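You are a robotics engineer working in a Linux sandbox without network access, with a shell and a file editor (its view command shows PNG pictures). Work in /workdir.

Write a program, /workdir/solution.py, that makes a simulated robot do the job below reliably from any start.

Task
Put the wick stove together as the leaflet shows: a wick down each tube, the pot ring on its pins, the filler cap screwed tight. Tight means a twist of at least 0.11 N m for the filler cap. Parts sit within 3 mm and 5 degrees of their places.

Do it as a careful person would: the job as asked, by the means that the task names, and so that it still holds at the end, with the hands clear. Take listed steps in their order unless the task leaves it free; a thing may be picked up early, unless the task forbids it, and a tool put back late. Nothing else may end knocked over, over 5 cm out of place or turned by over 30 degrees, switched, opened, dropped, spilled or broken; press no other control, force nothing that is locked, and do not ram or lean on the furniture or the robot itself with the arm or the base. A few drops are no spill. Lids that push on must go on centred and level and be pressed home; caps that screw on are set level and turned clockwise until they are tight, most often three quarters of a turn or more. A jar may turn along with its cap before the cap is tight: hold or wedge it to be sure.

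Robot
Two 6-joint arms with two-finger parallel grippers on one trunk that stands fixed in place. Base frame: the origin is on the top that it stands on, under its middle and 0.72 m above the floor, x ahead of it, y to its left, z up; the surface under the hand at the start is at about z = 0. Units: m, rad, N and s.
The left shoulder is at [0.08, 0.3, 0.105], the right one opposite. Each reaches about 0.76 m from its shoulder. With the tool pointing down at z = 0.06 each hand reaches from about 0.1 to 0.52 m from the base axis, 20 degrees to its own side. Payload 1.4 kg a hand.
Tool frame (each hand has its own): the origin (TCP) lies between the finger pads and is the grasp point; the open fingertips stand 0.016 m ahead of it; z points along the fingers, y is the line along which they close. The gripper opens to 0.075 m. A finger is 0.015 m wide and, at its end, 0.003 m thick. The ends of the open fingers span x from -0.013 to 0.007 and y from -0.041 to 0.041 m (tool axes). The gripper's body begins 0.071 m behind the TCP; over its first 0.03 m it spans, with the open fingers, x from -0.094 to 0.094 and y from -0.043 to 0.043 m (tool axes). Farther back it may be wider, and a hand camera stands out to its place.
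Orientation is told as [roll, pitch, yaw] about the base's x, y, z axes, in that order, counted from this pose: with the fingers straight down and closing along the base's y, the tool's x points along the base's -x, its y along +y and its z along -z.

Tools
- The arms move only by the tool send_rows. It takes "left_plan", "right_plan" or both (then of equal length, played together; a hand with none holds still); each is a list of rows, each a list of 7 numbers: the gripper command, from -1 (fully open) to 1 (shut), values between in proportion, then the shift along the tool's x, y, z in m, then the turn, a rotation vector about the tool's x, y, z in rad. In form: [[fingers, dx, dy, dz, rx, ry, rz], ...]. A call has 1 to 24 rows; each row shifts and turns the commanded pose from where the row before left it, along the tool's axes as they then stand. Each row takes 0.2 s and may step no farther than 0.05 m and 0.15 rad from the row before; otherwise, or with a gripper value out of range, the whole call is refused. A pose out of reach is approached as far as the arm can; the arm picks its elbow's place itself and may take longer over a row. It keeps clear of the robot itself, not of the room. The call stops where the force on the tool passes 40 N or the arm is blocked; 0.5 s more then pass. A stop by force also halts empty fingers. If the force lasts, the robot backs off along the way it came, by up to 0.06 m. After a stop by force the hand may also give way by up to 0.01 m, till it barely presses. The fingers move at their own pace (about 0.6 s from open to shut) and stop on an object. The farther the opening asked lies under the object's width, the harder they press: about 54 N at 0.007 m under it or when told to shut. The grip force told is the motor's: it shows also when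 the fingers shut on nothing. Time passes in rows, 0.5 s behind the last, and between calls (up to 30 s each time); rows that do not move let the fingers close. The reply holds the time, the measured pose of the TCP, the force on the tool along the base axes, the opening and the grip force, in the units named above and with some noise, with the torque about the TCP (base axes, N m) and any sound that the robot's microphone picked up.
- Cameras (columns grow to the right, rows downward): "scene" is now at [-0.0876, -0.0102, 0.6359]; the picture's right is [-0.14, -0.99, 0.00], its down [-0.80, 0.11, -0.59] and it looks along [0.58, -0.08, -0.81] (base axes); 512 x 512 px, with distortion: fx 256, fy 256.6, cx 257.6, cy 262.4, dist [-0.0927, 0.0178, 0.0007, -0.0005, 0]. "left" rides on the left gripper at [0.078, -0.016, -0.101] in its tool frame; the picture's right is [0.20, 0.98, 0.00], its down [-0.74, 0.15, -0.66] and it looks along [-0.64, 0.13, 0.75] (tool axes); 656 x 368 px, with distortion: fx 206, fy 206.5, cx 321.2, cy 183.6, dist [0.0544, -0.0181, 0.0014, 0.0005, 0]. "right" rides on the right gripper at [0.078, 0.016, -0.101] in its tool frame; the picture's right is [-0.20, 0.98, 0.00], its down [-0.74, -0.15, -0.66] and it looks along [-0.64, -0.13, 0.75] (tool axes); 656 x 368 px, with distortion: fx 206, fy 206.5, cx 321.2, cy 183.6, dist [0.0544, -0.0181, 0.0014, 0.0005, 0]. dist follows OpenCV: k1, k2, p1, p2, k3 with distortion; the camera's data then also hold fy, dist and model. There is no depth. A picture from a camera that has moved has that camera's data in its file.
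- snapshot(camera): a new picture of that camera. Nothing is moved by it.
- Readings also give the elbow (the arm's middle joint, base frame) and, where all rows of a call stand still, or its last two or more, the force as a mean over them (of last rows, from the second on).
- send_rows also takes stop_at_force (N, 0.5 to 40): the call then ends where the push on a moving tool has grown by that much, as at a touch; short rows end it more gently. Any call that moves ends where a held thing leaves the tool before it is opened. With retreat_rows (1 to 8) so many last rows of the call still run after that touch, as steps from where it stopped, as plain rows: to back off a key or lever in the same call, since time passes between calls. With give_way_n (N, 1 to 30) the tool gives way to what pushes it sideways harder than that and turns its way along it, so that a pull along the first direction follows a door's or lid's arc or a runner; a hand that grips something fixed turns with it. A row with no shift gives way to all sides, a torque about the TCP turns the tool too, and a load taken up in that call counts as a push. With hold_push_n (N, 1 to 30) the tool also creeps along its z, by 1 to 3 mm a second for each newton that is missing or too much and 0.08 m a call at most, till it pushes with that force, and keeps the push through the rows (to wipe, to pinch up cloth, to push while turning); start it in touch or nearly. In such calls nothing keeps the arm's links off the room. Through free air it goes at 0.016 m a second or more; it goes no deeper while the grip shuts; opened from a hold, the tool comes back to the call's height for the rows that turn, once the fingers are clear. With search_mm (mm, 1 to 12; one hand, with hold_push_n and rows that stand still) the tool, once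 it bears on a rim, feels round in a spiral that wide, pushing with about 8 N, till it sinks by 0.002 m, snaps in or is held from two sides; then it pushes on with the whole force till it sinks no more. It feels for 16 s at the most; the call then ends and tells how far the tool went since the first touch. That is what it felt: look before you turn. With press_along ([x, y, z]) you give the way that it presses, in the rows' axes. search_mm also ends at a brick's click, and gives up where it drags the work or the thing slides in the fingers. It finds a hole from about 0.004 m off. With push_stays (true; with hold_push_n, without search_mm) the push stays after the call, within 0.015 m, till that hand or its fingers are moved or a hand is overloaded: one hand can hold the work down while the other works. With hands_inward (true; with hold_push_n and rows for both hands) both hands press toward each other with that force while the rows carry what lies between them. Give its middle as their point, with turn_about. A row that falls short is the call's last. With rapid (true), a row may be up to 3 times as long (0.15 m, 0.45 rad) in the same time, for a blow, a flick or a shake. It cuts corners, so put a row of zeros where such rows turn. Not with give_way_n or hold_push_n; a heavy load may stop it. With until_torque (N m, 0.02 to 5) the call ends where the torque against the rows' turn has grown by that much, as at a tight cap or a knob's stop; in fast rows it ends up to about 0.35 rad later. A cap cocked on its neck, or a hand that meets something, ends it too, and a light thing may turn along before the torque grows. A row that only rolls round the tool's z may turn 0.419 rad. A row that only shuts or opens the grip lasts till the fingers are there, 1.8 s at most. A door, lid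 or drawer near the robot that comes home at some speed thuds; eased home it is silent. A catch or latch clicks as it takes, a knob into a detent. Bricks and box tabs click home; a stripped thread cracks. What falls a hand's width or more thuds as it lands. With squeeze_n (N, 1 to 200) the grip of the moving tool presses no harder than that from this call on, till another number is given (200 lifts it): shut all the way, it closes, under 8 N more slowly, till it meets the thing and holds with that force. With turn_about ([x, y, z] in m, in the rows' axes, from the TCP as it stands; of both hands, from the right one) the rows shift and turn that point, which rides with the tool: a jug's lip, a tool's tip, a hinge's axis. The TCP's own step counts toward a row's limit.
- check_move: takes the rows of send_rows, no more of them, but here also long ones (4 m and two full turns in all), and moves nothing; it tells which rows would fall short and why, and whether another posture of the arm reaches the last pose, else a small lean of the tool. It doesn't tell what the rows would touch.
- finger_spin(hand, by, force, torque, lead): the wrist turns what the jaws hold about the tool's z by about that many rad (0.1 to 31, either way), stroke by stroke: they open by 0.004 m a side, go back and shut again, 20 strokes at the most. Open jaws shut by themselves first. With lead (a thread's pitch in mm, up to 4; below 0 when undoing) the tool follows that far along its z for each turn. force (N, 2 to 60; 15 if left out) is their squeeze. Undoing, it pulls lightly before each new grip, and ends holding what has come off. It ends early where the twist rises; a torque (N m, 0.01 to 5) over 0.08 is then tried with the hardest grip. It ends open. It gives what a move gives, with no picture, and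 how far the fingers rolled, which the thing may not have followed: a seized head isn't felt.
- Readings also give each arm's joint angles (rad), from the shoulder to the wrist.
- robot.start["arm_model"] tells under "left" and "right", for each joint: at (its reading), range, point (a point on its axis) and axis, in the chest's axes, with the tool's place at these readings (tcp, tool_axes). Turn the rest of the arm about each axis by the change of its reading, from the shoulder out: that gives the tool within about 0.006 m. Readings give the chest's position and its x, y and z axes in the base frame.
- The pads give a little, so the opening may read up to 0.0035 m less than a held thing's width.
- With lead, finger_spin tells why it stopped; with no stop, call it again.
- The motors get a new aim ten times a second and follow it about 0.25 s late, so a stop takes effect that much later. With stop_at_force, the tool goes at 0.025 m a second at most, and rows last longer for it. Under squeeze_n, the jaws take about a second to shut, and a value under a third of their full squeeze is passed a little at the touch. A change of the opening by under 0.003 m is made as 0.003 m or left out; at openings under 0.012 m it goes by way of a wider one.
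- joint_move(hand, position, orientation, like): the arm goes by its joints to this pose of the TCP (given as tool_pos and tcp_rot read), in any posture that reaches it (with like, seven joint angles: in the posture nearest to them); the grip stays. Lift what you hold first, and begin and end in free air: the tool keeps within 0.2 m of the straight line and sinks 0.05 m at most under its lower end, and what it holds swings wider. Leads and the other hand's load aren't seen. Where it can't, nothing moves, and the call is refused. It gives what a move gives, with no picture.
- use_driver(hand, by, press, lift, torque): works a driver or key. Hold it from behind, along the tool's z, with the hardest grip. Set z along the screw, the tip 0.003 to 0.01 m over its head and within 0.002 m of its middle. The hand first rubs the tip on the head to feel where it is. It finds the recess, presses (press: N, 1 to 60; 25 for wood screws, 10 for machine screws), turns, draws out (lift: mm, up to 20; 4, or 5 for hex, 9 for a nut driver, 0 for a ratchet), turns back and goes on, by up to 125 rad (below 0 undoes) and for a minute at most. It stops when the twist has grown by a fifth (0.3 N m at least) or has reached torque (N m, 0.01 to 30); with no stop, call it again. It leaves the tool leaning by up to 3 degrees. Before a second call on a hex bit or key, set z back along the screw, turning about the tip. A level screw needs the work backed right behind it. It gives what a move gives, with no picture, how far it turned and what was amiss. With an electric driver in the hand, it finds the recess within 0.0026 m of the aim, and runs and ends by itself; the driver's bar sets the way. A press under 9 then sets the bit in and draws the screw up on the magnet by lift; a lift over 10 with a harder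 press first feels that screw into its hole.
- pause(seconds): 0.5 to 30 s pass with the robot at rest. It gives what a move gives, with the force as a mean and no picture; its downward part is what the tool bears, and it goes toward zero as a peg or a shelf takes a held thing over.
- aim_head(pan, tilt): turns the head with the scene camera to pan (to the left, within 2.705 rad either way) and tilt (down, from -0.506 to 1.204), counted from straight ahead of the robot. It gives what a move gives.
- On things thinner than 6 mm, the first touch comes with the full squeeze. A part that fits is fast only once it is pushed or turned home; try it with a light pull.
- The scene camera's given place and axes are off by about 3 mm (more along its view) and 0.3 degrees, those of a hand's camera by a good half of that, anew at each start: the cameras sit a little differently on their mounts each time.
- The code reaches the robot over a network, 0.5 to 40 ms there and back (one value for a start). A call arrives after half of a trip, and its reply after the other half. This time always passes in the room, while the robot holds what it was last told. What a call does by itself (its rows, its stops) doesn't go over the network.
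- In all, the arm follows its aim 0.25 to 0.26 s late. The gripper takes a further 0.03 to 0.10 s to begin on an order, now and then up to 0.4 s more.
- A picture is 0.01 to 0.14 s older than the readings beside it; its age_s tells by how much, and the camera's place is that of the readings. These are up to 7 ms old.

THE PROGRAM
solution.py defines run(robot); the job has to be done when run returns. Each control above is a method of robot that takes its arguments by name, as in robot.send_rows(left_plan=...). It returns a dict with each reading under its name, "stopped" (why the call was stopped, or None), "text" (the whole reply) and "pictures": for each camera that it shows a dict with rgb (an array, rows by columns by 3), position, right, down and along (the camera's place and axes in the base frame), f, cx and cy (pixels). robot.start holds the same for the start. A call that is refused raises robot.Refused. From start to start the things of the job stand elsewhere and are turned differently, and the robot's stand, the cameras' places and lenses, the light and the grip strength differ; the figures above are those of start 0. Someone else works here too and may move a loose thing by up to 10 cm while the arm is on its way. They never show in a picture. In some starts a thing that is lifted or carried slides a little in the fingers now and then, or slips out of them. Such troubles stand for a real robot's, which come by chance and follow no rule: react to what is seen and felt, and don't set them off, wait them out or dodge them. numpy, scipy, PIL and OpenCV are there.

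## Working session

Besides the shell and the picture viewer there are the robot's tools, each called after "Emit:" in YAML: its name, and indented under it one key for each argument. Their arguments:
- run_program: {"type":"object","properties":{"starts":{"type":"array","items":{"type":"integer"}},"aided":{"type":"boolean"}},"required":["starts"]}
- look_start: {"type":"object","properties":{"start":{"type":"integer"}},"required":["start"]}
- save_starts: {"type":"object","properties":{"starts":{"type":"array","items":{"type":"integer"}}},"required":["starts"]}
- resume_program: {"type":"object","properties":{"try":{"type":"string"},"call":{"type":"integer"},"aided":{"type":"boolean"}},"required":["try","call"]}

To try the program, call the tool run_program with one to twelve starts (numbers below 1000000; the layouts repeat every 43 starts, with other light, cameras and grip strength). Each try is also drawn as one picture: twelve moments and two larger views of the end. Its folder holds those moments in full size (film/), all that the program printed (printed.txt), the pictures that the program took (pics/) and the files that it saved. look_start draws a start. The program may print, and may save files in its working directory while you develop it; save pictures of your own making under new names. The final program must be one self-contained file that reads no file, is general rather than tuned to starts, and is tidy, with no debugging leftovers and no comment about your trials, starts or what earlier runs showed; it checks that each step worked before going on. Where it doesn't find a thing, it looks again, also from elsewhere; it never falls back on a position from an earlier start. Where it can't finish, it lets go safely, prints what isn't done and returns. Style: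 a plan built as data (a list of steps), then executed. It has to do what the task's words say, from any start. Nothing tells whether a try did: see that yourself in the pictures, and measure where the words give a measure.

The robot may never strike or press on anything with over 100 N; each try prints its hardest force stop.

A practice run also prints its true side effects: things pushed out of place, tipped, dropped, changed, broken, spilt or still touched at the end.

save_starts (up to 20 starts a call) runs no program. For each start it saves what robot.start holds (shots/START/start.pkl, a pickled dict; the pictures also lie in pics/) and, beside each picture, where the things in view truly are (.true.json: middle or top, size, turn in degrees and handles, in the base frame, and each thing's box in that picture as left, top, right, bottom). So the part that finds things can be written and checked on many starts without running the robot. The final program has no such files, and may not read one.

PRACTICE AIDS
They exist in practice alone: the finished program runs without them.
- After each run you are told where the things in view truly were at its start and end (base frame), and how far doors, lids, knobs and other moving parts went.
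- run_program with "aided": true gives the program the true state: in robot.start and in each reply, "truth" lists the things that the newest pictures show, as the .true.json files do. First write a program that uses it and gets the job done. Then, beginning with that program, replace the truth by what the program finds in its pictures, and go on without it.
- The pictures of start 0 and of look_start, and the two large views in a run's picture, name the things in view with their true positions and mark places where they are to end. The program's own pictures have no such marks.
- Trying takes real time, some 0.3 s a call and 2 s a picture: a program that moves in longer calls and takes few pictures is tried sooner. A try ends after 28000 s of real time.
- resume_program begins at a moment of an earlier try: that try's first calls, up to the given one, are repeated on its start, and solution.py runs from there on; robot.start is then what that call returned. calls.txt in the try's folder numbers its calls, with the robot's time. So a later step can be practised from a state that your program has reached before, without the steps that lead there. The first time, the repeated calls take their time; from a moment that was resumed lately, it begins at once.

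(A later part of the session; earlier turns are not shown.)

```bash
cd /workdir && cat src/d_*.py src/e_*.py src/f_*.py src/g_*.py
```

```text
# ======================================================================================
# The arms: kinematics and the room that they take up.
# ======================================================================================

SIDES = {"left": 1.0, "right": -1.0}
TOOL_DOWN = np.diag([-1.0, 1.0, -1.0])
JOINT_RANGE = np.array([[-2.583, 3.019], [-1.536, 2.059], [0.035, 3.054],
                        [-1.536, 1.536], [0.035, 3.107], [-2.059, 2.059]])
UPPER_ARM, FOREARM, WRIST_DROP = 0.264, np.array([0.245, 0.0, 0.06]), 0.074
TCP_FROM_WRIST = np.array([0.044, 0.0, 0.1663])
FULL_OPENING = 0.075


def arm_foot(side):
    return np.array([0.06, 0.3 * SIDES[side], 0.105])


def tool_axes(yaw, lean, roll=0.0):
    """Fingers leaning from straight down toward the heading yaw, rolled about their length."""
    return rot_z(yaw) @ rot_y(-lean) @ rot_z(roll) @ TOOL_DOWN


def links(side, joints):
    """The shoulder, elbow, forearm end and wrist, the six joints' axes, and the tool's pose."""
    sign = SIDES[side]
    plane = rot_z(-sign * joints[0])
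    shoulder = arm_foot(side) + 0.02 * plane[:, 0]
    elbow = shoulder + plane @ rot_y(joints[1]) @ (UPPER_ARM * UP)
    end = elbow + plane @ rot_y(joints[1] + joints[2] - np.pi / 2) @ FOREARM
    pitched = plane @ rot_y(joints[1] + joints[2] + joints[3] - np.pi)
    wrist = end - WRIST_DROP * pitched[:, 2]
    axes = pitched @ rot_x(sign * (joints[4] - np.pi / 2)) @ rot_z(sign * joints[5]) @ TOOL_DOWN
    joint_axes = np.array([-sign * UP, plane[:, 1], plane[:, 1], plane[:, 1],
                           sign * pitched[:, 0], -sign * axes[:, 2]])
    return np.array([shoulder, elbow, end, wrist]), joint_axes, pose_of(axes, wrist + axes @ TCP_FROM_WRIST)


def tool_at(side, joints):
    return links(side, joints)[2]


def joints_for(side, tool):
    """The joint angles that give a tool pose, or None where it is out of reach."""
    sign = SIDES[side]
    wrist = tool[:3, 3] - tool[:3, :3] @ TCP_FROM_WRIST - arm_foot(side)
    bearing = np.arctan2(wrist[1], wrist[0])
    rest = rot_z(-bearing) @ tool[:3, :3] @ TOOL_DOWN
    pitch = np.arctan2(rest[0, 2], rest[2, 2])
    out = np.hypot(wrist[0], wrist[1]) - 0.02 + WRIST_DROP * np.sin(pitch)
    up = wrist[2] + WRIST_DROP * np.cos(pitch)
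    span = np.hypot(out, up)
    cosine = (UPPER_ARM ** 2 + span ** 2 - FOREARM @ FOREARM) / (2 * UPPER_ARM * span)
    if abs(cosine) > 1:
        return None
    shoulder = np.arctan2(out, up) - np.arccos(cosine)
    rise = np.arctan2(up - UPPER_ARM * np.cos(shoulder), out - UPPER_ARM * np.sin(shoulder))
    elbow = np.arctan2(FOREARM[2], FOREARM[0]) - rise - shoulder + np.pi / 2
    return np.array([-sign * bearing, shoulder, elbow, pitch - shoulder - elbow + np.pi,
                     np.pi / 2 - sign * np.arcsin(np.clip(rest[1, 2], -1, 1)),
                     sign * np.arctan2(rest[1, 0], rest[1, 1])])


def joint_room(joints):
    """How far the nearest joint is from its end; below zero if it is past it."""
    return float(min((joints - JOINT_RANGE[:, 0]).min(), (JOINT_RANGE[:, 1] - joints).min()))


def finger_section(z):
    """A finger's span in the tool's x, and its thickness, at a place along the tool's z."""
    back = np.interp(z, [-0.07, -0.06, 0.012, 0.019], [-0.088, -0.07, -0.012, -0.005])
    front = np.interp(z, [-0.07, 0.012, 0.019], [0.009, 0.007, 0.004])
    return back, front, np.interp(z, [-0.052, -0.01, 0.019], [0.025, 0.007, 0.003])


def _finger_balls():
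    balls = []
    for z in (0.0165, 0.012, 0.006, 0.0, -0.007, -0.014, -0.022, -0.031, -0.042, -0.056):
        back, front, thick = finger_section(z)
        count = int(np.ceil((front - back - thick) / max(0.005, 0.7 * thick))) + 1
        balls += [(x, thick / 2, z, thick / 2) for x in np.linspace(back + thick / 2, front - thick / 2, count)]
    return np.array(balls)


def _palm_balls(side):
    balls = [(x, y, -0.08, 0.013) for x in np.linspace(-0.083, -0.003, 5) for y in (-0.032, -0.011, 0.011, 0.032)]
    balls += [(-0.044, 0, z, 0.035) for z in (-0.115, -0.14, -0.165, -0.19)]
    camera = np.array([0.086, -0.018 * SIDES[side], -0.11])
    balls += [(*(camera + share * (np.array([-0.012, 0, -0.125]) - camera)), 0.008) for share in (0.25, 0.4, 0.55, 0.7, 0.85)]
    return np.array(balls + [(*camera, 0.02)])


FINGER_CORNERS = np.array([(-0.0278, 0.0375, -0.012), (-0.0087, 0.0375, 0.0135), (-0.0023, 0.0375, 0.0165),
                           (0.0065, 0.0388, 0.0188), (0.0061, 0.0441, -0.008)])
OPEN_FINGERS = Outline([FINGER_CORNERS, FINGER_CORNERS * [1, -1, 1]])
FINGER_BALLS = _finger_balls()
PALM_BALLS = {side: _palm_balls(side) for side in SIDES}


def hand_balls(side, opening):
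    """Balls (x, y, z, radius) that fill the fingers and the gripper's body, in the tool frame."""
    finger = FINGER_BALLS + [0, opening / 2, 0, 0]
    return np.vstack([finger, finger * [1, -1, 1, 1], PALM_BALLS[side]])


def carry_balls(pose, balls):
    return np.c_[carry(pose, balls[:, :3]), balls[:, 3]]


def link_balls(side, joints):
    """Balls along the upper arm, and along the forearm and wrist."""
    (shoulder, elbow, end, wrist), joint_axes, _ = links(side, joints)
    share = np.linspace(0, 1, 7)[:, None]
    upper = np.c_[shoulder + share * (elbow - shoulder), [0.05, 0.04, 0.036, 0.036, 0.038, 0.045, 0.052]]
    knee = elbow + 0.06 * unit(np.cross(end - elbow, joint_axes[1]))
    fore = np.c_[knee + share * (end - knee), [0.05, 0.04, 0.034, 0.032, 0.032, 0.036, 0.042]]
    return upper, np.vstack([fore, np.r_[wrist + 0.055 * SIDES[side] * joint_axes[4], 0.038]])
# ======================================================================================
# Vision: laying a shape's edges onto those in a picture.
# ======================================================================================

Trace = namedtuple("Trace", "pixels normals looks weights slopes")
Match = namedtuple("Match", "pose pull firmness score extent evidence")
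CHANCE_SCORE = 0.3


def likeness(rgb):
    """One value for each look. Their differences don't depend on the light's strength or colour."""
    r, g, b = np.moveaxis(np.log(np.maximum(rgb, 0) + 8), -1, 0)
    return np.stack([-np.maximum(np.maximum(r, g), b), (g + b) / 2 - r, r - g, g - b, -b, b,
                     -2 * np.abs(r - b), r + g - b, (r + g + b) / 3, (r + g + b) / 3], -1)


class Picture:
    def __init__(self, shot):
        axes = Rotation.from_matrix(np.c_[shot["right"], shot["down"], shot["along"]]).as_matrix()
        self.told = pose_of(axes, shot["position"])
        self.rgb = cv2.GaussianBlur(np.asarray(shot["rgb"], np.float32), (0, 0), 0.6)
        self.focal, self.centre = np.array([shot["f"], shot["fy"]]), np.array([shot["cx"], shot["cy"]]) - 0.5
        self.bend = shot["dist"]
        self.level, self.maps = np.median(likeness(self.rgb[::4, ::4])[..., CORD]), {}

    def pixels(self, camera, points):
        """Where points show; NaN for those that lie outside the picture."""
        seen = carry(inverse(camera), points)
        x, y = np.moveaxis(seen[..., :2] / np.maximum(seen[..., 2:], 1e-6), -1, 0)
        k1, k2, p1, p2, _ = self.bend
        r2 = x * x + y * y
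        scale = 1 + k1 * r2 + k2 * r2 * r2
        pixels = self.centre + self.focal * np.stack([x * scale + 2 * p1 * x * y + p2 * (r2 + 2 * x * x),
                                                      y * scale + 2 * p2 * x * y + p1 * (r2 + 2 * y * y)], -1)
        inside = (r2 < 3.6) & (pixels > 3).all(axis=-1) & (pixels < np.array(self.rgb.shape[1::-1]) - 4).all(axis=-1)
        return np.where(inside[..., None], pixels, np.nan)

    def trace(self, camera, shape, pose, hides=None):
        """A shape's visible edges, and how their pixels move with a small step of its pose."""
        points, along, outward, looks = shape.edges(carry(inverse(pose), camera[:3, 3]))
        points = carry(pose, points)
        around = self.pixels(camera, points[:, None] + 1e-4 * np.eye(4, 3, -1))
        seen = ~np.isnan(around).any(axis=(1, 2))
        if hides:
            seen[seen] = ~hides(points[seen])
        points, looks, pixels = points[seen], looks[seen], around[seen, 0]
        slopes = (around[seen, 1:] - around[seen, :1]).transpose(0, 2, 1) / 1e-4
        along, outward = (np.einsum("nij,nj->ni", slopes @ pose[:3, :3], vectors[seen]) for vectors in (along, outward))
        normals = unit(along[:, ::-1] * [1, -1])
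        normals *= np.where((normals * outward).sum(axis=1) < 0, -1, 1)[:, None]
        slopes = np.concatenate([slopes, np.cross((points - pose[:3, 3])[:, None], slopes)], axis=2)
        return Trace(pixels, normals, looks, np.minimum(np.linalg.norm(along, axis=1) / 3, 1), slopes)

    def agreement(self, trace, moves, blur):
        """For each set of moves of a trace's pixels, how much edge of the right look lies under it."""
        if blur not in self.maps:
            self.maps[blur] = likeness(cv2.GaussianBlur(self.rgb, (0, 0), 0.6 * blur))
        height, width = self.rgb.shape[:2]
        sides = []
        for side in (-blur, blur):
            spots = (trace.pixels + side * trace.normals + 0.5 + moves).astype(np.int32)
            sides.append(self.maps[blur][spots[..., 1].clip(0, height - 1), spots[..., 0].clip(0, width - 1), trace.looks])
        contrasts = sides[0] - sides[1]
        return np.tanh(np.where(trace.looks >= ANY, np.abs(contrasts), contrasts) / 0.4) @ trace.weights

    def edges_across(self, trace, reach):
        """How far out along each normal the picture's edges lie, and how well they have the look."""
        steps = np.arange(-reach - 2.5, reach + 2.6, 0.5)
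        profile = 0
        for aside in (-1, 0, 1):
            line = trace.pixels + aside * trace.normals[:, ::-1] * [1, -1]
            spots = (line[:, None] + steps[:, None] * trace.normals[:, None]).astype(np.float32)
            profile = profile + cv2.remap(self.rgb, spots, None, cv2.INTER_CUBIC, borderMode=cv2.BORDER_REPLICATE) / 3
        rise = np.linalg.norm(profile[:, 5:-3] - profile[:, 3:-5], axis=-1)
        before, here, after = rise[:, :-2], rise[:, 1:-1], rise[:, 2:]
        offsets = steps[5:-5] + np.clip(0.25 * (before - after) / np.minimum(before - 2 * here + after, -1e-6), -1, 1)
        values = likeness(profile)
        contrasts = values[:, 2:-8] - values[:, 8:-2]
        contrasts[..., ANY] = np.abs(contrasts[..., [DARK, PALE, ANY]]).max(axis=-1)
        contrasts[..., CORD] = contrasts[..., ANY] * np.interp(values[:, 2:-8, CORD] - self.level, [-0.9, -0.5], [0, 1])
        clear = np.maximum(contrasts[np.arange(len(profile)), :, trace.looks] - 0.03, 0)
        return offsets, ((here >= before) & (here > after)) * np.tanh(clear / 0.2) * np.tanh(here / 5)


def thinned(trace, count):
    keep = np.unique(np.linspace(0, len(trace.looks) - 1, count).astype(int))
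    trace = Trace(*(column[keep] for column in trace))
    return trace._replace(weights=trace.weights / trace.weights.sum())


def likely_steps(picture, trace, spread):
    """The few steps, within a spread, after which the edges lie best; found by a narrowing random search."""
    values, vectors = np.linalg.eigh(spread)
    root = vectors * np.sqrt(np.maximum(values, 0))
    trace = thinned(trace, 90)
    slopes = (trace.slopes @ root).astype(np.float32)
    sway = np.sqrt((slopes ** 2).sum(axis=1).mean(axis=0))
    if length(sway) < 1.5:
        return [np.zeros(6)]
    tries = RANDOM.normal(size=(int(np.clip(250 * length(sway), 600, 4000)), 6))
    for blur, keep in ((4, 80), (2.5, 40), (1.5, 20), (1.5, 20)):
        moves = (tries.astype(np.float32) @ slopes.reshape(-1, 6).T).reshape(len(tries), -1, 2)
        best = tries[np.argsort(0.004 * (tries ** 2).sum(axis=1) - picture.agreement(trace, moves, blur))[:keep]]
        tries = np.r_[best, np.repeat(best, 16, axis=0)
                      + RANDOM.normal(size=(16 * keep, 6)) * np.minimum(0.5 * blur / (sway + 1e-9), 0.5)]
    picked = [best[0]]
    for step in best:
        if len(picked) < 3 and all(length((step - other) * sway) > 3 for other in picked):
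            picked.append(step)
    return [root @ step for step in picked]


def polish(picture, trace_at, pose, spread, step):
    """Draws the edges onto the picture's from a first step on, held by the spread about the pose."""
    for width in (3.0, 2.0, 1.4, 1.0, 0.9, 0.8):
        trace = trace_at(nudged(pose, step))
        if trace.weights.sum() < 3:
            return None
        offsets, strengths = picture.edges_across(trace, np.ceil(2 * width))
        strengths = strengths * np.exp(-0.5 * (offsets / width) ** 2)
        offsets = offsets[np.arange(len(offsets)), strengths.argmax(axis=1)]
        weights = strengths.max(axis=1) * trace.weights
        slopes = np.einsum("ni,nij->nj", trace.normals, trace.slopes)
        firmness = (slopes.T * weights) @ slopes / 0.7 ** 2
        pull = np.linalg.solve(np.eye(6) + firmness @ spread, (slopes.T * weights) @ offsets / 0.7 ** 2 + firmness @ step)
        step = spread @ pull
    extent = trace.weights.sum()
    return Match(nudged(pose, step), pull, firmness, weights.sum() / extent, extent,
                 weights.sum() - CHANCE_SCORE * extent - 0.25 * pull @ step)


def fit(picture, camera, shape, pose, spread, hides):
    """The best match of a shape that is expected at a pose, with that covariance; None if out of sight."""
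    def trace_at(where):
        return picture.trace(camera, shape, where, hides)

    trace = trace_at(pose)
    if trace.weights.sum() < 3:
        return None
    matches = [polish(picture, trace_at, pose, spread, step) for step in likely_steps(picture, trace, spread)]
    return max(filter(None, matches), default=None, key=lambda match: match.evidence)
# ======================================================================================
# Belief. The arms and cameras aren't quite where they are read, so one Kalman filter
# learns their errors together with the poses of the things.
# ======================================================================================


def doubt(shift, turn, lift=None, spin=None):
    """Standard deviations of a pose: mm sideways, degrees of tilt, mm upward, degrees about z."""
    return np.r_[1e-3 * np.array([shift, shift, shift if lift is None else lift]),
                 DEG * np.array([turn, turn, turn if spin is None else spin])]


SIGHTING_NOISE = np.diag(doubt(0.25, 0.18) ** 2)


class Belief:
    def __init__(self):
        self.spread = np.zeros((0, 0))
        self.members = []

    def enrol(self, member, doubts):
        self.members.append(member)
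        self.spread = block_diag(self.spread, np.diag(doubts ** 2))
        return slice(len(self.spread) - len(doubts), len(self.spread))

    def loosen(self, slot, leeway, keep=1.0):
        self.spread[slot] *= np.reshape(keep, (-1, 1))
        self.spread[:, slot] *= keep
        self.spread[slot, slot] += leeway @ leeway.T

    def spread_of(self, slopes):
        return slopes @ self.spread @ slopes.T + SIGHTING_NOISE

    def learn(self, slopes, match):
        gain = self.spread @ slopes.T
        change = gain @ match.pull
        self.spread -= gain @ np.linalg.solve(np.eye(6) + match.firmness @ self.spread_of(slopes), match.firmness) @ gain.T
        self.spread = (self.spread + self.spread.T) / 2
        for member in self.members:
            member.correct(change[member.slot])

    def insist(self, slopes, step, doubts):
        """Learns that what the slopes tell of is off by a step, give or take the doubts."""
        firmness = np.diag(doubts ** -2)
        pull = np.linalg.solve(np.eye(6) + firmness @ self.spread_of(slopes), firmness @ step)
        self.learn(slopes, Match(None, pull, firmness, 1, 0, 0))


class Body:
    """Something with an uncertain pose that rides on a parent, or on the robot's base."""

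    def __init__(self, belief, parent, pose, doubts):
        self.belief, self.parent, self.pose = belief, parent, pose
        self.slot = belief.enrol(self, doubts)

    def parent_frame(self):
        return self.parent.frame() if self.parent else np.eye(4)

    def frame(self):
        return self.parent_frame() @ self.pose

    def sway(self, at):
        """How each error in the belief moves the body, as a step about a point."""
        slopes = self.parent.sway(at) if self.parent else np.zeros((6, len(self.belief.spread)))
        axes = self.parent_frame()[:3, :3]
        slopes[:, self.slot] += lever(at - self.frame()[:3, 3]) @ block_diag(axes, axes)
        return slopes

    def correct(self, step):
        self.pose = nudged(self.pose, step)

    def leeway(self, doubts):
        return np.diag(doubts)

    def loosen(self, doubts):
        self.belief.loosen(self.slot, self.leeway(doubts))

    def put(self, parent, frame, doubts):
        """Forgets what was known, and takes the body to be at a frame."""
        self.parent = parent
        self.pose = inverse(self.parent_frame()) @ frame
        self.belief.loosen(self.slot, self.leeway(doubts), keep=0.0)

    def ride(self, parent):
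        """Changes the parent and keeps what is known."""
        frame = self.frame()
        slopes = self.sway(frame[:3, 3]) - parent.sway(frame[:3, 3])
        self.parent, self.pose = parent, inverse(parent.frame()) @ frame
        back = parent.frame()[:3, :3].T
        change = np.eye(len(self.belief.spread))
        change[self.slot] = block_diag(back, back) @ slopes
        self.belief.spread = change @ self.belief.spread @ change.T


class Thing(Body):
    def __init__(self, belief, name, shape, kind=None):
        super().__init__(belief, None, np.eye(4), doubt(0, 0))
        self.name, self.shape, self.kind, self.known = name, shape, kind, False

    def held(self):
        return isinstance(self.parent, Arm)

    def leeway(self, doubts):
        """The steps that it may have made. It turns about its middle, or about where it is pinched."""
        pivot = self.parent.hold.grip.ahead * UP if self.held() else carry(self.pose, self.shape.middle)
        return lever(self.pose[:3, 3] - pivot) * doubts

    def middle(self):
        return carry(self.frame(), self.shape.middle)

    def hull(self):
        return carry(self.frame(), self.shape.hull)
# ======================================================================================
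# Driving an arm. Poses and joints here are the true ones, as far as the belief knows them.
# ======================================================================================

FOOT_DOUBT = doubt(12, 0.6, 6, 0.3)
OFFSET_DOUBT = np.array([1.0, 0.6, 0.6, 3.0, 3.0, 3.5]) * DEG
PLAY_DOUBT = np.array([0.12, 0.08, 0.1, 0.2, 0.2, 0.2]) * DEG
ROW_SHIFT, ROW_TURN, ROWS_A_CALL = 0.035, 0.12, 24


class Setback(Exception):
    """Something didn't go as meant; the step looks again and tries anew."""


def eased(count):
    """Shares of a way for its rows, so that it begins and ends slowly."""
    ramp = np.minimum(np.minimum(np.arange(count + 2), np.arange(count + 2)[::-1]) * 0.4 + 0.3, 1)
    return np.cumsum(ramp) / ramp.sum()


class Arm:
    def __init__(self, robot, belief, side):
        self.robot, self.belief, self.side = robot, belief, side
        self.errors = np.zeros(18)
        self.slot = belief.enrol(self, np.r_[FOOT_DOUBT, OFFSET_DOUBT, PLAY_DOUBT])
        self.read(robot.start)
        self.aim, self.fingers = self.told, -1.0
        self.partner = self.load = self.hold = None
        self.camera = Body(belief, self, inverse(self.told) @ Picture(robot.start["pictures"][side]).told, doubt(2, 0.25))

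    def read(self, reply):
        axes = Rotation.from_euler("xyz", reply[f"{self.side}_tcp_rot"]).as_matrix() @ TOOL_DOWN
        self.told = pose_of(axes, reply[f"{self.side}_tool_pos"])
        self.motors = np.delete(reply[f"{self.side}_joint angles"], 2)
        self.opening = reply[f"{self.side}_gripper_width"]
        self.correct(0.0)

    def correct(self, change):
        self.errors = self.errors + change
        self.foot = nudged(np.eye(4), self.errors[:6], arm_foot(self.side))
        self.offsets = self.errors[6:12] + self.errors[12:]
        self.joints = self.motors + self.offsets
        self.tool = self.tool_at(self.joints) @ inverse(tool_at(self.side, self.motors)) @ self.told

    def frame(self):
        return self.tool

    def sway(self, at):
        (shoulder, elbow, end, wrist), axes, _ = links(self.side, self.joints)
        pivots = carry(self.foot, [arm_foot(self.side), shoulder, elbow, end, wrist, wrist])
        by_joints = np.c_[np.cross(axes, at - pivots), axes].T
        slopes = np.zeros((6, len(self.belief.spread)))
        slopes[:, self.slot] = np.c_[lever(at - pivots[0]), by_joints, by_joints]
        return slopes

    def tool_at(self, joints):
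        return self.foot @ tool_at(self.side, joints)

    def joints_for(self, tool, room=0.02):
        """The joints for a tool pose, or None unless they all keep that much room."""
        joints = joints_for(self.side, inverse(self.foot) @ tool)
        return joints if joints is not None and self.room(joints) > room else None

    def room(self, joints):
        return joint_room(joints - self.offsets)

    def limb_balls(self, joints):
        return [carry_balls(self.foot, balls) for balls in link_balls(self.side, joints)]

    def balls(self, joints=None, opening=None):
        joints, tool = (self.joints, self.tool) if joints is None else (joints, self.tool_at(joints))
        return np.vstack([carry_balls(tool, hand_balls(self.side, opening or self.opening)), *self.limb_balls(joints)])

    def send(self, aims, **options):
        """Leads the commanded pose through the aims, a row for each."""
        for first in range(0, len(aims), ROWS_A_CALL):
            rows, before = [], self.motors
            for aim in aims[first:first + ROWS_A_CALL]:
                step = inverse(self.aim) @ aim
                rows.append([float(value) for value in (self.fingers, *step[:3, 3], *rot_vector(step[:3, :3]))])
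                self.aim = aim
            reply = self.robot.send_rows(**{f"{self.side}_plan": rows}, **options)
            self.read(reply)
            self.partner.read(reply)
            self.moved(np.abs(self.motors - before).max())
            if reply["stopped"] or length(gap(self.aim, self.told)[:3]) > 0.03:
                self.aim = self.told
                return reply["stopped"] or "fell behind"
        return None

    def moved(self, travel):
        keep = 0.92 * np.exp(-travel / 0.4)
        doubts = np.r_[min(travel, 1) * 0.02 * np.r_[FOOT_DOUBT, OFFSET_DOUBT], np.sqrt(1 - keep ** 2) * PLAY_DOUBT]
        self.belief.loosen(self.slot, np.diag(doubts), np.r_[np.ones(12), np.full(6, keep)])
        self.correct(np.r_[np.zeros(12), (keep - 1) * self.errors[12:]])

    def must(self, stopped):
        if stopped:
            raise Setback(f"the {self.side} arm stopped: {stopped}")

    def follow(self, path):
        """Goes along straight lines in joint space."""
        aims, start = [], joints_for(self.side, self.aim)
        for end in np.array(path) - self.offsets:
            poses = [tool_at(self.side, joints) for joints in np.linspace(start, end, 9)]
            steps = np.array([gap(*pair) for pair in zip(poses, poses[1:])])
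            count = 8 * max(np.linalg.norm(steps[:, :3], axis=1).max() / ROW_SHIFT,
                            np.linalg.norm(steps[:, 3:], axis=1).max() / ROW_TURN)
            aims += [tool_at(self.side, start + share * (end - start)) for share in eased(int(np.ceil(count)))]
            start = end
        self.must(self.send(aims + aims[-1:]))

    def line_to(self, tool, pace=0.012):
        """Aims along a straight line to a tool pose, allowing for how the arm now trails its command."""
        joints = self.joints_for(tool, room=0.0)
        if joints is None:
            raise Setback(f"a pose is out of the {self.side} arm's reach")
        step = gap(self.told, tool_at(self.side, joints - self.offsets))
        count = int(max(length(step[:3]) / pace, length(step[3:]) / (5 * pace)))
        return [nudged(self.aim, share * step) for share in eased(count)]

    def glide(self, tool, pace=0.012):
        aims = self.line_to(tool, pace)
        self.must(self.send(aims + aims[-1:]))

    def settle(self, tool, within, point=(0, 0, 0)):
        """Takes up what the soft joints leave, till a point of the tool is that near its place."""
        for _ in range(4):
            miss = carry(tool, point) - carry(self.tool, point)
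            if length(gap(self.tool, tool)[3:]) > 1.2 * DEG:
                self.glide(tool)
            elif length(miss * [1, 1, 0.5]) > within:
                self.glide(shifted(self.tool, 0.8 * miss))

    def open(self, opening):
        self.fingers = 1 - 2 * min(opening / FULL_OPENING, 1)
        self.send([self.aim] * 2)

    def shut(self, squeeze):
        self.fingers = 1.0
        self.send([self.aim] * 4, squeeze_n=squeeze)
```

```bash
cd /workdir && cat src/h_*.py src/i_*.py src/j_*.py src/k_*.py src/l_*.py src/m_*.py
```

```text
# ======================================================================================
# The bench: all that is known of the scene, and the looks that keep it up to date.
# ======================================================================================

GOOD_SCORE = 0.38
SHIFTED, PUSHED = doubt(10, 6, 4), doubt(8, 0, 0, 5)
SLID_IN_HAND = np.array([0.003, 0.0003, 0.004, 1.5 * DEG, 8 * DEG, 1.5 * DEG])


class Bench:
    def __init__(self, robot):
        self.robot, self.belief = robot, Belief()
        self.arms = [Arm(robot, self.belief, side) for side in SIDES]
        self.arms[0].partner, self.arms[1].partner = self.arms[::-1]
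        self.first_picture = Picture(robot.start["pictures"]["scene"])
        self.head = Body(self.belief, None, self.first_picture.told, doubt(3.5, 0.35))
        self.board, self.stove = Thing(self.belief, "board", BOARD), Thing(self.belief, "stove", STOVE)
        self.parts = [Thing(self.belief, name, kind.shape, kind)
                      for name, kind in KINDS.items() for _ in range(len(TUBE_PLACES) if name == "wick" else 1)]

    def things(self, but=()):
        return [thing for thing in (self.stove, self.board, *self.parts) if thing.known and thing not in but]

    def solids(self, but=(), extra=()):
        return Solids([(thing.frame(), thing.shape.solids) for thing in self.things(but)]
                      + [(np.eye(4), ROBOT_STAND[1:]), *extra])

    def screen(self, eye, thing, balls=None):
        """A test for the points that the arms or other things hide from an eye."""
        balls = np.vstack([arm.balls() for arm in self.arms]) if balls is None else balls
        balls = balls[np.linalg.norm(balls[:, :3] - eye, axis=1) > balls[:, 3] + 0.015] + [0, 0, 0, 0.0015]
        solids = self.solids([thing])
        return lambda points: (solids.entry(eye, points) < 1) | balls_hide(balls, eye, points)

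    def shoot(self, camera):
        name = "scene" if camera is self.head else camera.parent.side
        return Picture(self.robot.snapshot(camera=name)["pictures"][name])

    def sight_fingers(self, picture, arm):
        """Learns from the open fingers how the hand's camera sits on its mount."""
        slopes = arm.sway(arm.tool[:3, 3]) - arm.camera.sway(arm.tool[:3, 3])
        match = fit(picture, arm.camera.frame(), OPEN_FINGERS, arm.tool, self.belief.spread_of(slopes), None)
        if match and match.score > 0.55:
            self.belief.learn(slopes, match)

    def slopes(self, camera, thing):
        origin = thing.frame()[:3, 3]
        return thing.sway(origin) - camera.sway(origin)

    def sight(self, picture, camera, thing, slack=None):
        """Matches a thing and learns from it: True if it is there, False if not, None if it is out of sight.

        With a slack, the thing may have moved by about that much since it was last seen."""
        view, slopes = camera.frame(), self.slopes(camera, thing)
        hides = self.screen(view[:3, 3], thing)
        match = fit(picture, view, thing.shape, thing.frame(), self.belief.spread_of(slopes), hides)
        if match is None:
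            return None
        if slack is not None:
            own = slopes[:, thing.slot] @ thing.leeway(slack)
            moved = fit(picture, view, thing.shape, thing.frame(), self.belief.spread_of(slopes) + own @ own.T, hides)
            if moved and moved.score > max(GOOD_SCORE, match.score + 0.08) and moved.evidence > match.evidence + 2:
                thing.loosen(slack)
                match = moved
        if match.score < GOOD_SCORE:
            return False
        self.belief.learn(slopes, match)
        return True

    def look(self, camera, part=None):
        """Takes a picture, learns from the stove, the board and a part in it, and tells if the part was seen."""
        picture = self.shoot(camera)
        if camera is not self.head and camera.parent.opening > FULL_OPENING - 0.0004:
            self.sight_fingers(picture, camera.parent)
        self.stove.loosen(doubt(0.1, 0, 0, 0.05))
        self.sight(picture, camera, self.stove, PUSHED)
        self.sight(picture, camera, self.board)
        if part:
            slack = SHIFTED if not part.held() else SLID_IN_HAND if part.parent is camera.parent else None
            return self.sight(picture, camera, part, slack)
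        return None
# ======================================================================================
# Planning: free ways for the arms, places to look from, and holds on the parts.
# ======================================================================================

TRAVEL_MARGIN, LIMB_MARGIN, TALLEST_LOOSE_PART = 0.014, 0.008, 0.1


def ball_clearance(balls, others):
    squares = (balls[:, :3] ** 2).sum(axis=1)[:, None] + (others[:, :3] ** 2).sum(axis=1) - 2 * balls[:, :3] @ others[:, :3].T
    return (np.sqrt(np.maximum(squares, 0)) - balls[:, 3:] - others[:, 3]).min()


class Room:
    """What one arm has to keep clear of. Unless told otherwise, that includes the other arm as it stands."""

    def __init__(self, bench, arm, but=(), balls=None):
        fixed = [(bench.board.frame(), SURROUNDINGS), (np.eye(4), ROBOT_STAND[:1])]
        if not all(part.known for part in bench.parts):
            fixed.append((bench.board.frame(), [box((-0.27, 0.37), (-0.5, 0.46), (0, TALLEST_LOOSE_PART))]))
        self.arm, self.solids = arm, bench.solids([arm.load, *but], fixed)
        self.balls = (arm.partner.balls() if balls is None else balls) + [0, 0, 0, LIMB_MARGIN]

    def clearance(self, joints, opening=None, load=None):
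        arm, tool = self.arm, self.arm.tool_at(joints)
        hand = carry_balls(tool, hand_balls(arm.side, opening or arm.opening))
        if load:
            hand = np.r_[hand, np.insert(carry(tool @ load.pose, load.shape.hull), 3, 0.001, axis=1)]
        upper, fore = arm.limb_balls(joints)
        balls = np.r_[hand, np.r_[upper[3:], fore] + [0, 0, 0, LIMB_MARGIN]]
        least = min((self.solids.distance(balls[:, :3]) - balls[:, 3]).min(), ball_clearance(hand, upper))
        return min(least, ball_clearance(balls, self.balls)) if len(self.balls) else least

    def is_free(self, start, end, margin):
        speed = np.abs(end - start) @ [0.55, 0.55, 0.5, 0.3, 0.25, 0.2] + 1e-9
        share = 0.0
        while True:
            spare = self.clearance(start + min(share, 1) * (end - start), load=self.arm.load) - margin
            if spare < 0 or share >= 1:
                return spare >= 0
            share += (spare + margin / 2 + 0.004) / speed

    def way_to(self, goal):
        """Corners of a free way in joint space: two random trees grow till they meet, then it is cut short."""
        start = self.arm.joints
        ends = min(self.clearance(joints, load=self.arm.load) for joints in (start, goal))
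        margin = min(TRAVEL_MARGIN, ends - 0.002)
        if self.is_free(start, goal, margin):
            return [goal]
        trees = [[[start]], [[goal]]]
        for turn in range(1200):
            grown, met = trees[turn % 2], trees[1 - turn % 2]
            aim = start + RANDOM.random() * (goal - start) + RANDOM.normal(size=6) * RANDOM.uniform(0.1, 0.7)
            branch = min(grown, key=lambda way: length(way[-1] - aim))
            tip = branch[-1] + (aim - branch[-1]) * min(1, RANDOM.uniform(0.15, 0.8) / length(aim - branch[-1]))
            if self.arm.room(tip) < 0.03 or not self.is_free(tip, branch[-1], margin):
                continue
            grown.append(branch + [tip])
            other = min(met, key=lambda way: length(way[-1] - tip))
            if self.is_free(tip, other[-1], margin):
                way = grown[-1] + other[::-1]
                return self.cut_short(way[::-1] if turn % 2 else way, margin)
        raise Setback(f"the {self.arm.side} arm has no free way")

    def cut_short(self, way, margin):
        for _ in range(2):
            way = [joints for pair in zip(way, way[1:]) for joints in np.linspace(*pair, 3, endpoint=False)] + way[-1:]
            short, at = way[:1], 0
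            while at < len(way) - 1:
                at = next((to for to in range(len(way) - 1, at + 1, -1) if self.is_free(way[at], way[to], margin)), at + 1)
                short.append(way[at])
            way = short[::-1]
        return way[1:]


def travel(bench, arm, joints):
    if joints is None:
        raise Setback(f"the {arm.side} arm has no place to go to")
    if length(joints - arm.joints) > 0.005:
        arm.follow(Room(bench, arm).way_to(joints))


def bearing_from(arm, point):
    dx, dy, _ = point - arm_foot(arm.side)
    return np.arctan2(dy, dx)


def in_view(camera, points):
    """Which points lie well within a hand camera's picture."""
    x, y, z = carry(inverse(camera), points).T
    return (np.abs(x) < 1.25 * z) & (np.abs(y) < 0.8 * z)


def viewpoint(bench, arm, points, near=0.17, balls=None, unlike=(), but=None, stay=False):
    """A cost, and joints from which the arm's camera sees the points, not along the directions in unlike.

    The balls stand for the other arm, wherever it is going to be."""
    room, solids, centre = Room(bench, arm, balls=balls), bench.solids([but]), points.mean(axis=0)
    posts = Solids([(bench.stove.frame(), [tube(0, 0.014, 0.05, 0.195, at=place) for place in POST_PLACES])])
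    points = points[:: max(1, len(points) // 24)]

    def cost_of(joints):
        if joints is None or room.clearance(joints) < 0.025:
            return np.inf
        tool = arm.tool_at(joints)
        camera = tool @ arm.camera.pose
        eye, ray = camera[:3, 3], unit(centre - camera[:3, 3])
        screens = np.r_[carry_balls(tool, hand_balls(arm.side, arm.opening)[:-6]), room.balls]
        seen = in_view(camera, points) & ~balls_hide(screens, eye, points) & (solids.entry(eye, points) > 1)
        behind = eye + 2.5 * (points - eye)
        busy = balls_hide(room.balls, eye, behind) | (posts.entry(eye, behind) < 1)
        alike = max([0.3] + [ray @ other for other in unlike])
        return (4 * (1 - seen.mean()) + busy.mean() + max(length(centre - eye) / near, 1) + 2 * alike + abs(ray[2] + 0.65)
                + 0.15 * length(joints - arm.joints))

    choices = [(cost_of(arm.joints) - 0.4, arm.joints)] if stay else []
    for _ in range(4000):
        axes = tool_axes(bearing_from(arm, centre) + RANDOM.uniform(-1.4, 1.4), RANDOM.uniform(-0.2, 1.3), RANDOM.uniform(-1.9, 1.9))
        ray = axes @ arm.camera.pose[:3, :3] @ unit([RANDOM.uniform(-0.8, 0.8), RANDOM.uniform(-0.55, -0.1), 1])
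        eye = centre - near * RANDOM.uniform(1, 1.9) * ray
        joints = arm.joints_for(pose_of(axes, eye - axes @ arm.camera.pose[:3, 3]), 0.06)
        cost = cost_of(joints)
        if cost < np.inf:
            choices.append((cost, joints))
        if len(choices) == 80:
            break
    return min(choices, key=lambda choice: choice[0], default=(np.inf, None))


Hold = namedtuple("Hold", "pose grip cost")
Stance = namedtuple("Stance", "cost tool")
NO_STANCE = Stance(np.inf, None)
NATURAL_LEAN = 22 * DEG
NO_BALLS = np.zeros((0, 4))


def holds_on(arm, part):
    """The tool poses, in the part's frame, at which the open hand can take it."""
    for grip in part.kind.grips:
        balls = hand_balls(arm.side, grip.opening)
        for lean in grip.leans:
            axes = tool_axes(0, lean)
            pose = pose_of(rot_z(grip.spin)) @ pose_of(axes, grip.point - grip.ahead * axes[:, 2])
            if (part.shape.body.distance(carry(pose, balls[:, :3])) - balls[:, 3]).min() > 0.002:
                yield Hold(pose, grip, grip.cost + 0.5 * abs(wrapped(lean - NATURAL_LEAN)))


def way_out(tool):
    """Upward, as nearly as the flats of the fingers allow."""
    return unit(UP - tool[:3, 1] * tool[2, 1])


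def above(tool, height):
    return shifted(tool, height * way_out(tool))


def best_stance(room, frame, shape, hold, opening, rise):
    """The best tool pose for a hold on a part at a frame, among those that the part's symmetry allows."""
    best, arm = NO_STANCE, room.arm
    heights = np.linspace(0, rise, 2 + int(rise / 0.035))
    for spin in np.linspace(0, 2 * np.pi, shape.folds or 30, endpoint=False):
        tool = frame @ pose_of(rot_z(spin)) @ hold
        if abs(tool[2, 1]) > 0.75:
            continue
        ways = [arm.joints_for(above(tool, height), 0.05) for height in (0, rise)]
        if any(joints is None for joints in ways):
            continue
        cost = (0.06 / min(min(map(arm.room, ways)), 0.35) + 0.1 * abs(ways[0][5]) + 0.3 * abs(ways[0][4] - np.pi / 2)
                + 3 * max(length((tool[:3, 3] - arm_foot(arm.side))[:2]) - 0.42, 0))
        for height in heights:
            joints = arm.joints_for(above(tool, height)) if cost < best.cost else None
            clearance = -1 if joints is None else room.clearance(joints, opening)
            cost += 0.012 / len(heights) / min(clearance, 0.025) if clearance > 0.0015 else np.inf
        if cost < best.cost:
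            best = Stance(cost, tool)
    return best
# ======================================================================================
# Finding things.
# ======================================================================================


def view_from(bench, arm, points, **wishes):
    """Takes the arm to where it sees the points, and gives the direction of its view."""
    travel(bench, arm, viewpoint(bench, arm, points, **wishes)[1])
    return unit(points.mean(axis=0) - arm.camera.frame()[:3, 3])


def raise_hands(bench):
    for arm in bench.arms:
        arm.glide(turned(shifted(arm.tool, [0, 0, 0.06]), [0, -0.3, 0]), pace=0.025)


def learn_arms(bench):
    """Each hand looks at the stove from several sides, which shows how its readings are off."""
    points = carry(bench.stove.frame(), np.r_[TUBE_PLACES + PLATE_TOP * UP * 1.02, POST_PLACES * 0.9 + PIN_SHOULDER * UP])
    for arm in bench.arms:
        home, views = arm.joints, []
        for near in (0.3, 0.26, 0.23, 0.21):
            views.append(view_from(bench, arm, points, near=near, unlike=views))
            bench.look(arm.camera)
        travel(bench, arm, home)
# ======================================================================================
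# Skills: taking a part and seating it.
# ======================================================================================

# The seat is the part's frame in the stove's. The other three are heights of the part over its seat:
# where the way straight down begins, where the part meets the stove, and where the fingers let go.
Step = namedtuple("Step", "name seat rise entry release")
Move = namedtuple("Move", "cost arm hold taking setting")


def rise_over(part, tool):
    return max(0.048, part.hull()[:, 2].max() - tool[2, 3] + 0.04)


def setting_stance(room, bench, part, step, hold, opening):
    seat = shifted(bench.stove.frame() @ step.seat, step.release * UP)
    return best_stance(room, seat, part.shape, hold, opening, step.rise - step.release)


def best_move(bench, part, step):
    """The arm and the hold that suit both the place where the part is and its seat."""
    best = Move(np.inf, None, None, None, None)
    for arm in bench.arms:
        room = Room(bench, arm, [part], NO_BALLS)
        for hold in sorted(holds_on(arm, part), key=lambda hold: hold.cost):
            if hold.cost + 1.2 > best.cost:
                break
            rise = rise_over(part, part.frame() @ hold.pose)
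            taking = best_stance(room, part.frame(), part.shape, hold.pose, hold.grip.opening, rise)
            if hold.cost + taking.cost + 0.6 < best.cost:
                setting = setting_stance(room, bench, part, step, hold.pose, hold.grip.opening)
                best = min(best, Move(hold.cost + taking.cost + setting.cost, arm, hold, taking.tool, setting.tool),
                           key=lambda move: move.cost)
    return best


def balls_at(arm, tools):
    return np.vstack([arm.balls()] + [arm.balls(joints) for joints in map(arm.joints_for, tools) if joints is not None])


def post_watch(bench, arm, part, step, setting, also=()):
    """Takes the other arm out of the way, to where it sees the part come down on its seat."""
    seat = bench.stove.frame() @ step.seat
    low = part.shape.hull[part.shape.hull[:, 2] < 0.02]
    points = carry(shifted(seat, (step.entry + 0.008) * UP), low)
    tools = [above(setting, height) for height in (0, (step.rise - step.release) / 2, step.rise - step.release)]
    own_view = unit(points.mean(axis=0) - (setting @ arm.camera.pose)[:3, 3])
    view_from(bench, arm.partner, points, near=0.16 + part.shape.size / 2, balls=balls_at(arm, tools + list(also)),
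              unlike=[own_view, -own_view], but=part, stay=True)


def centre_between_pads(bench, arm, part, grasp):
    """Learns that the gripped faces of a part lie flat between the fingers."""
    pinch = arm.hold.grip.ahead * UP
    held = part.pose @ grasp
    slopes = np.zeros((6, len(bench.belief.spread)))
    slopes[:, part.slot] = lever(pinch - part.pose[:3, 3])
    step = np.r_[pinch - carry(held, pinch), -rot_vector(held[:3, :3])]
    bench.belief.insist(slopes, step, np.array([1, 0.0002, 1, 1 * DEG, 1, 1 * DEG]))


def take(bench, arm, part, hold, tool):
    rise, grasp = rise_over(part, tool), inverse(part.frame()) @ tool
    arm.open(hold.grip.opening)
    travel(bench, arm, arm.joints_for(above(tool, rise)))
    for height in (0.6 * rise, 0.0):
        if not bench.look(arm.camera, part):
            part.known = False
            raise Setback(f"the {part.name} isn't where it was")
        if length(gap(tool, part.frame() @ grasp)[:3]) > 0.008:
            raise Setback(f"the {part.name} has been moved")
        arm.glide(above(part.frame() @ grasp, height))
    arm.settle(part.frame() @ grasp, 0.001)
    arm.shut(part.kind.squeeze)
    if not -0.0045 < arm.opening - hold.grip.width < 0.003 or arm.opening < 0.0005:
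        let_go(bench, arm, hold.grip.opening, rise)
        raise Setback(f"the fingers missed the {part.name}")
    arm.load, arm.hold = part, hold
    part.ride(arm)
    part.loosen(doubt(1.2, 2))
    centre_between_pads(bench, arm, part, grasp)
    arm.glide(above(arm.tool, rise))
    part.loosen(0.3 * SLID_IN_HAND)
    bench.look(arm.camera, part)


def let_go(bench, arm, opening, rise):
    if arm.load:
        arm.load.ride(bench.stove)
    arm.load = None
    arm.open(opening)
    arm.glide(above(arm.tool, rise))


def tool_for(part, frame, like):
    """The tool pose that puts a held part at a frame, spun about its axis to be most like a given one."""
    axes = frame[:3, :3].T @ like[:3, :3] @ part.pose[:3, :3]
    spin = np.arctan2(axes[1, 0] - axes[0, 1], axes[0, 0] + axes[1, 1])
    if part.shape.folds:
        spin -= wrapped(spin, 2 * np.pi / part.shape.folds)
    return frame @ pose_of(rot_z(spin)) @ inverse(part.pose)


def off_seat(bench, part, step):
    """How far the part is from its seat: sideways, upward, and in tilt."""
    pose = inverse(bench.stove.frame() @ step.seat) @ part.frame()
    return length(pose[:2, 3]), pose[2, 3], tilt_of(pose)


def watch(bench, arm, part):
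    part.loosen(doubt(0.1, 0.2))
    if not any([bench.look(hand.camera, part) for hand in (arm, arm.partner)]):
        raise Setback(f"the {part.name} isn't to be seen in the hand")


def set_down(bench, arm, part, step, setting):
    def tool_at_height(height):
        return tool_for(part, shifted(bench.stove.frame() @ step.seat, height * UP), setting)

    def line_up():
        for _ in range(4):
            watch(bench, arm, part)
            if off_seat(bench, part, step)[0] < 0.001:
                return
            arm.settle(tool_at_height(step.entry + 0.004), 0.0006, part.pose[:3, 3])

    def goes_in():
        for height in ([step.entry - 0.008] if step.entry > 0.02 else []) + [step.release]:
            for _ in range(2):
                if off_seat(bench, part, step)[1] > height + 0.001:
                    arm.glide(tool_at_height(height or -0.002), 0.005)
            if off_seat(bench, part, step)[1] > height + 0.003:
                return False
        return True

    travel(bench, arm, arm.joints_for(tool_at_height(step.rise)))
    part.loosen(0.2 * SLID_IN_HAND)
    heights = [height for height in (step.entry + 0.06, step.entry + 0.025) if height < step.rise - 0.015]
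    for height in heights + [step.entry + 0.009, step.entry + 0.004]:
        watch(bench, arm, part)
        arm.glide(tool_at_height(height), 0.008)
    for _ in range(3):
        line_up()
        if goes_in():
            return
        arm.glide(tool_at_height(step.entry + 0.006), 0.005)
        part.loosen(SLID_IN_HAND)
    raise Setback(f"the {part.name} doesn't go into its seat")


def seat_part(bench, part, step):
    move = best_move(bench, part, step)
    arm = move.arm
    if arm is None:
        raise Setback(f"no hold on the {part.name} suits its seat")
    post_watch(bench, arm, part, step, move.setting, [move.taking, above(move.taking, 0.05)])
    take(bench, arm, part, move.hold, move.taking)
    set_down(bench, arm, part, step, move.setting)
    let_go(bench, arm, move.hold.grip.opening, 0.045)
    bench.stove.loosen(doubt(0.7, 0, 0, 0.4))
    part.put(bench.stove, bench.stove.frame() @ step.seat, doubt(1, 1.5, 2, 0.5))
    seen = any([bench.look(hand.camera, part) for hand in bench.arms])
    off_seat(bench, part, step)
    return seen
# ======================================================================================
# The plan, in the leaflet's order.
# ======================================================================================


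def seat_at(height, place=(0, 0, 0)):
    return pose_of(None, place + height * UP)


PLAN = [Step("wick", seat_at(0.05, place), 0.068, 0.041, 0.008) for place in TUBE_PLACES] + [
    Step("inner sleeve", seat_at(PLATE_TOP), 0.032, 0.0075, 0),
    Step("flame spreader", seat_at(PLATE_TOP + 0.0695), 0.03, 0.0055, 0),
    Step("wind shield", seat_at(PLATE_TOP), 0.115, 0.006, 0),
    Step("outer sleeve", seat_at(PLATE_TOP), 0.11, 0.006, 0),
    Step("pot ring", seat_at(PIN_SHOULDER), 0.04, 0.0125, 0),
    Step("filler cap", seat_at(0.066, NECK_PLACE), 0.03, 0.003, 0),
]


def run(robot):
    bench = Bench(robot)
    survey(bench)
    loose = list(bench.parts)
    for step in PLAN:
        part = next(part for part in loose if part.name == step.name)
        loose.remove(part)
        try:
            seat_part(bench, part, step)
        except Setback as setback:
            print("setback:", setback)
            return
```

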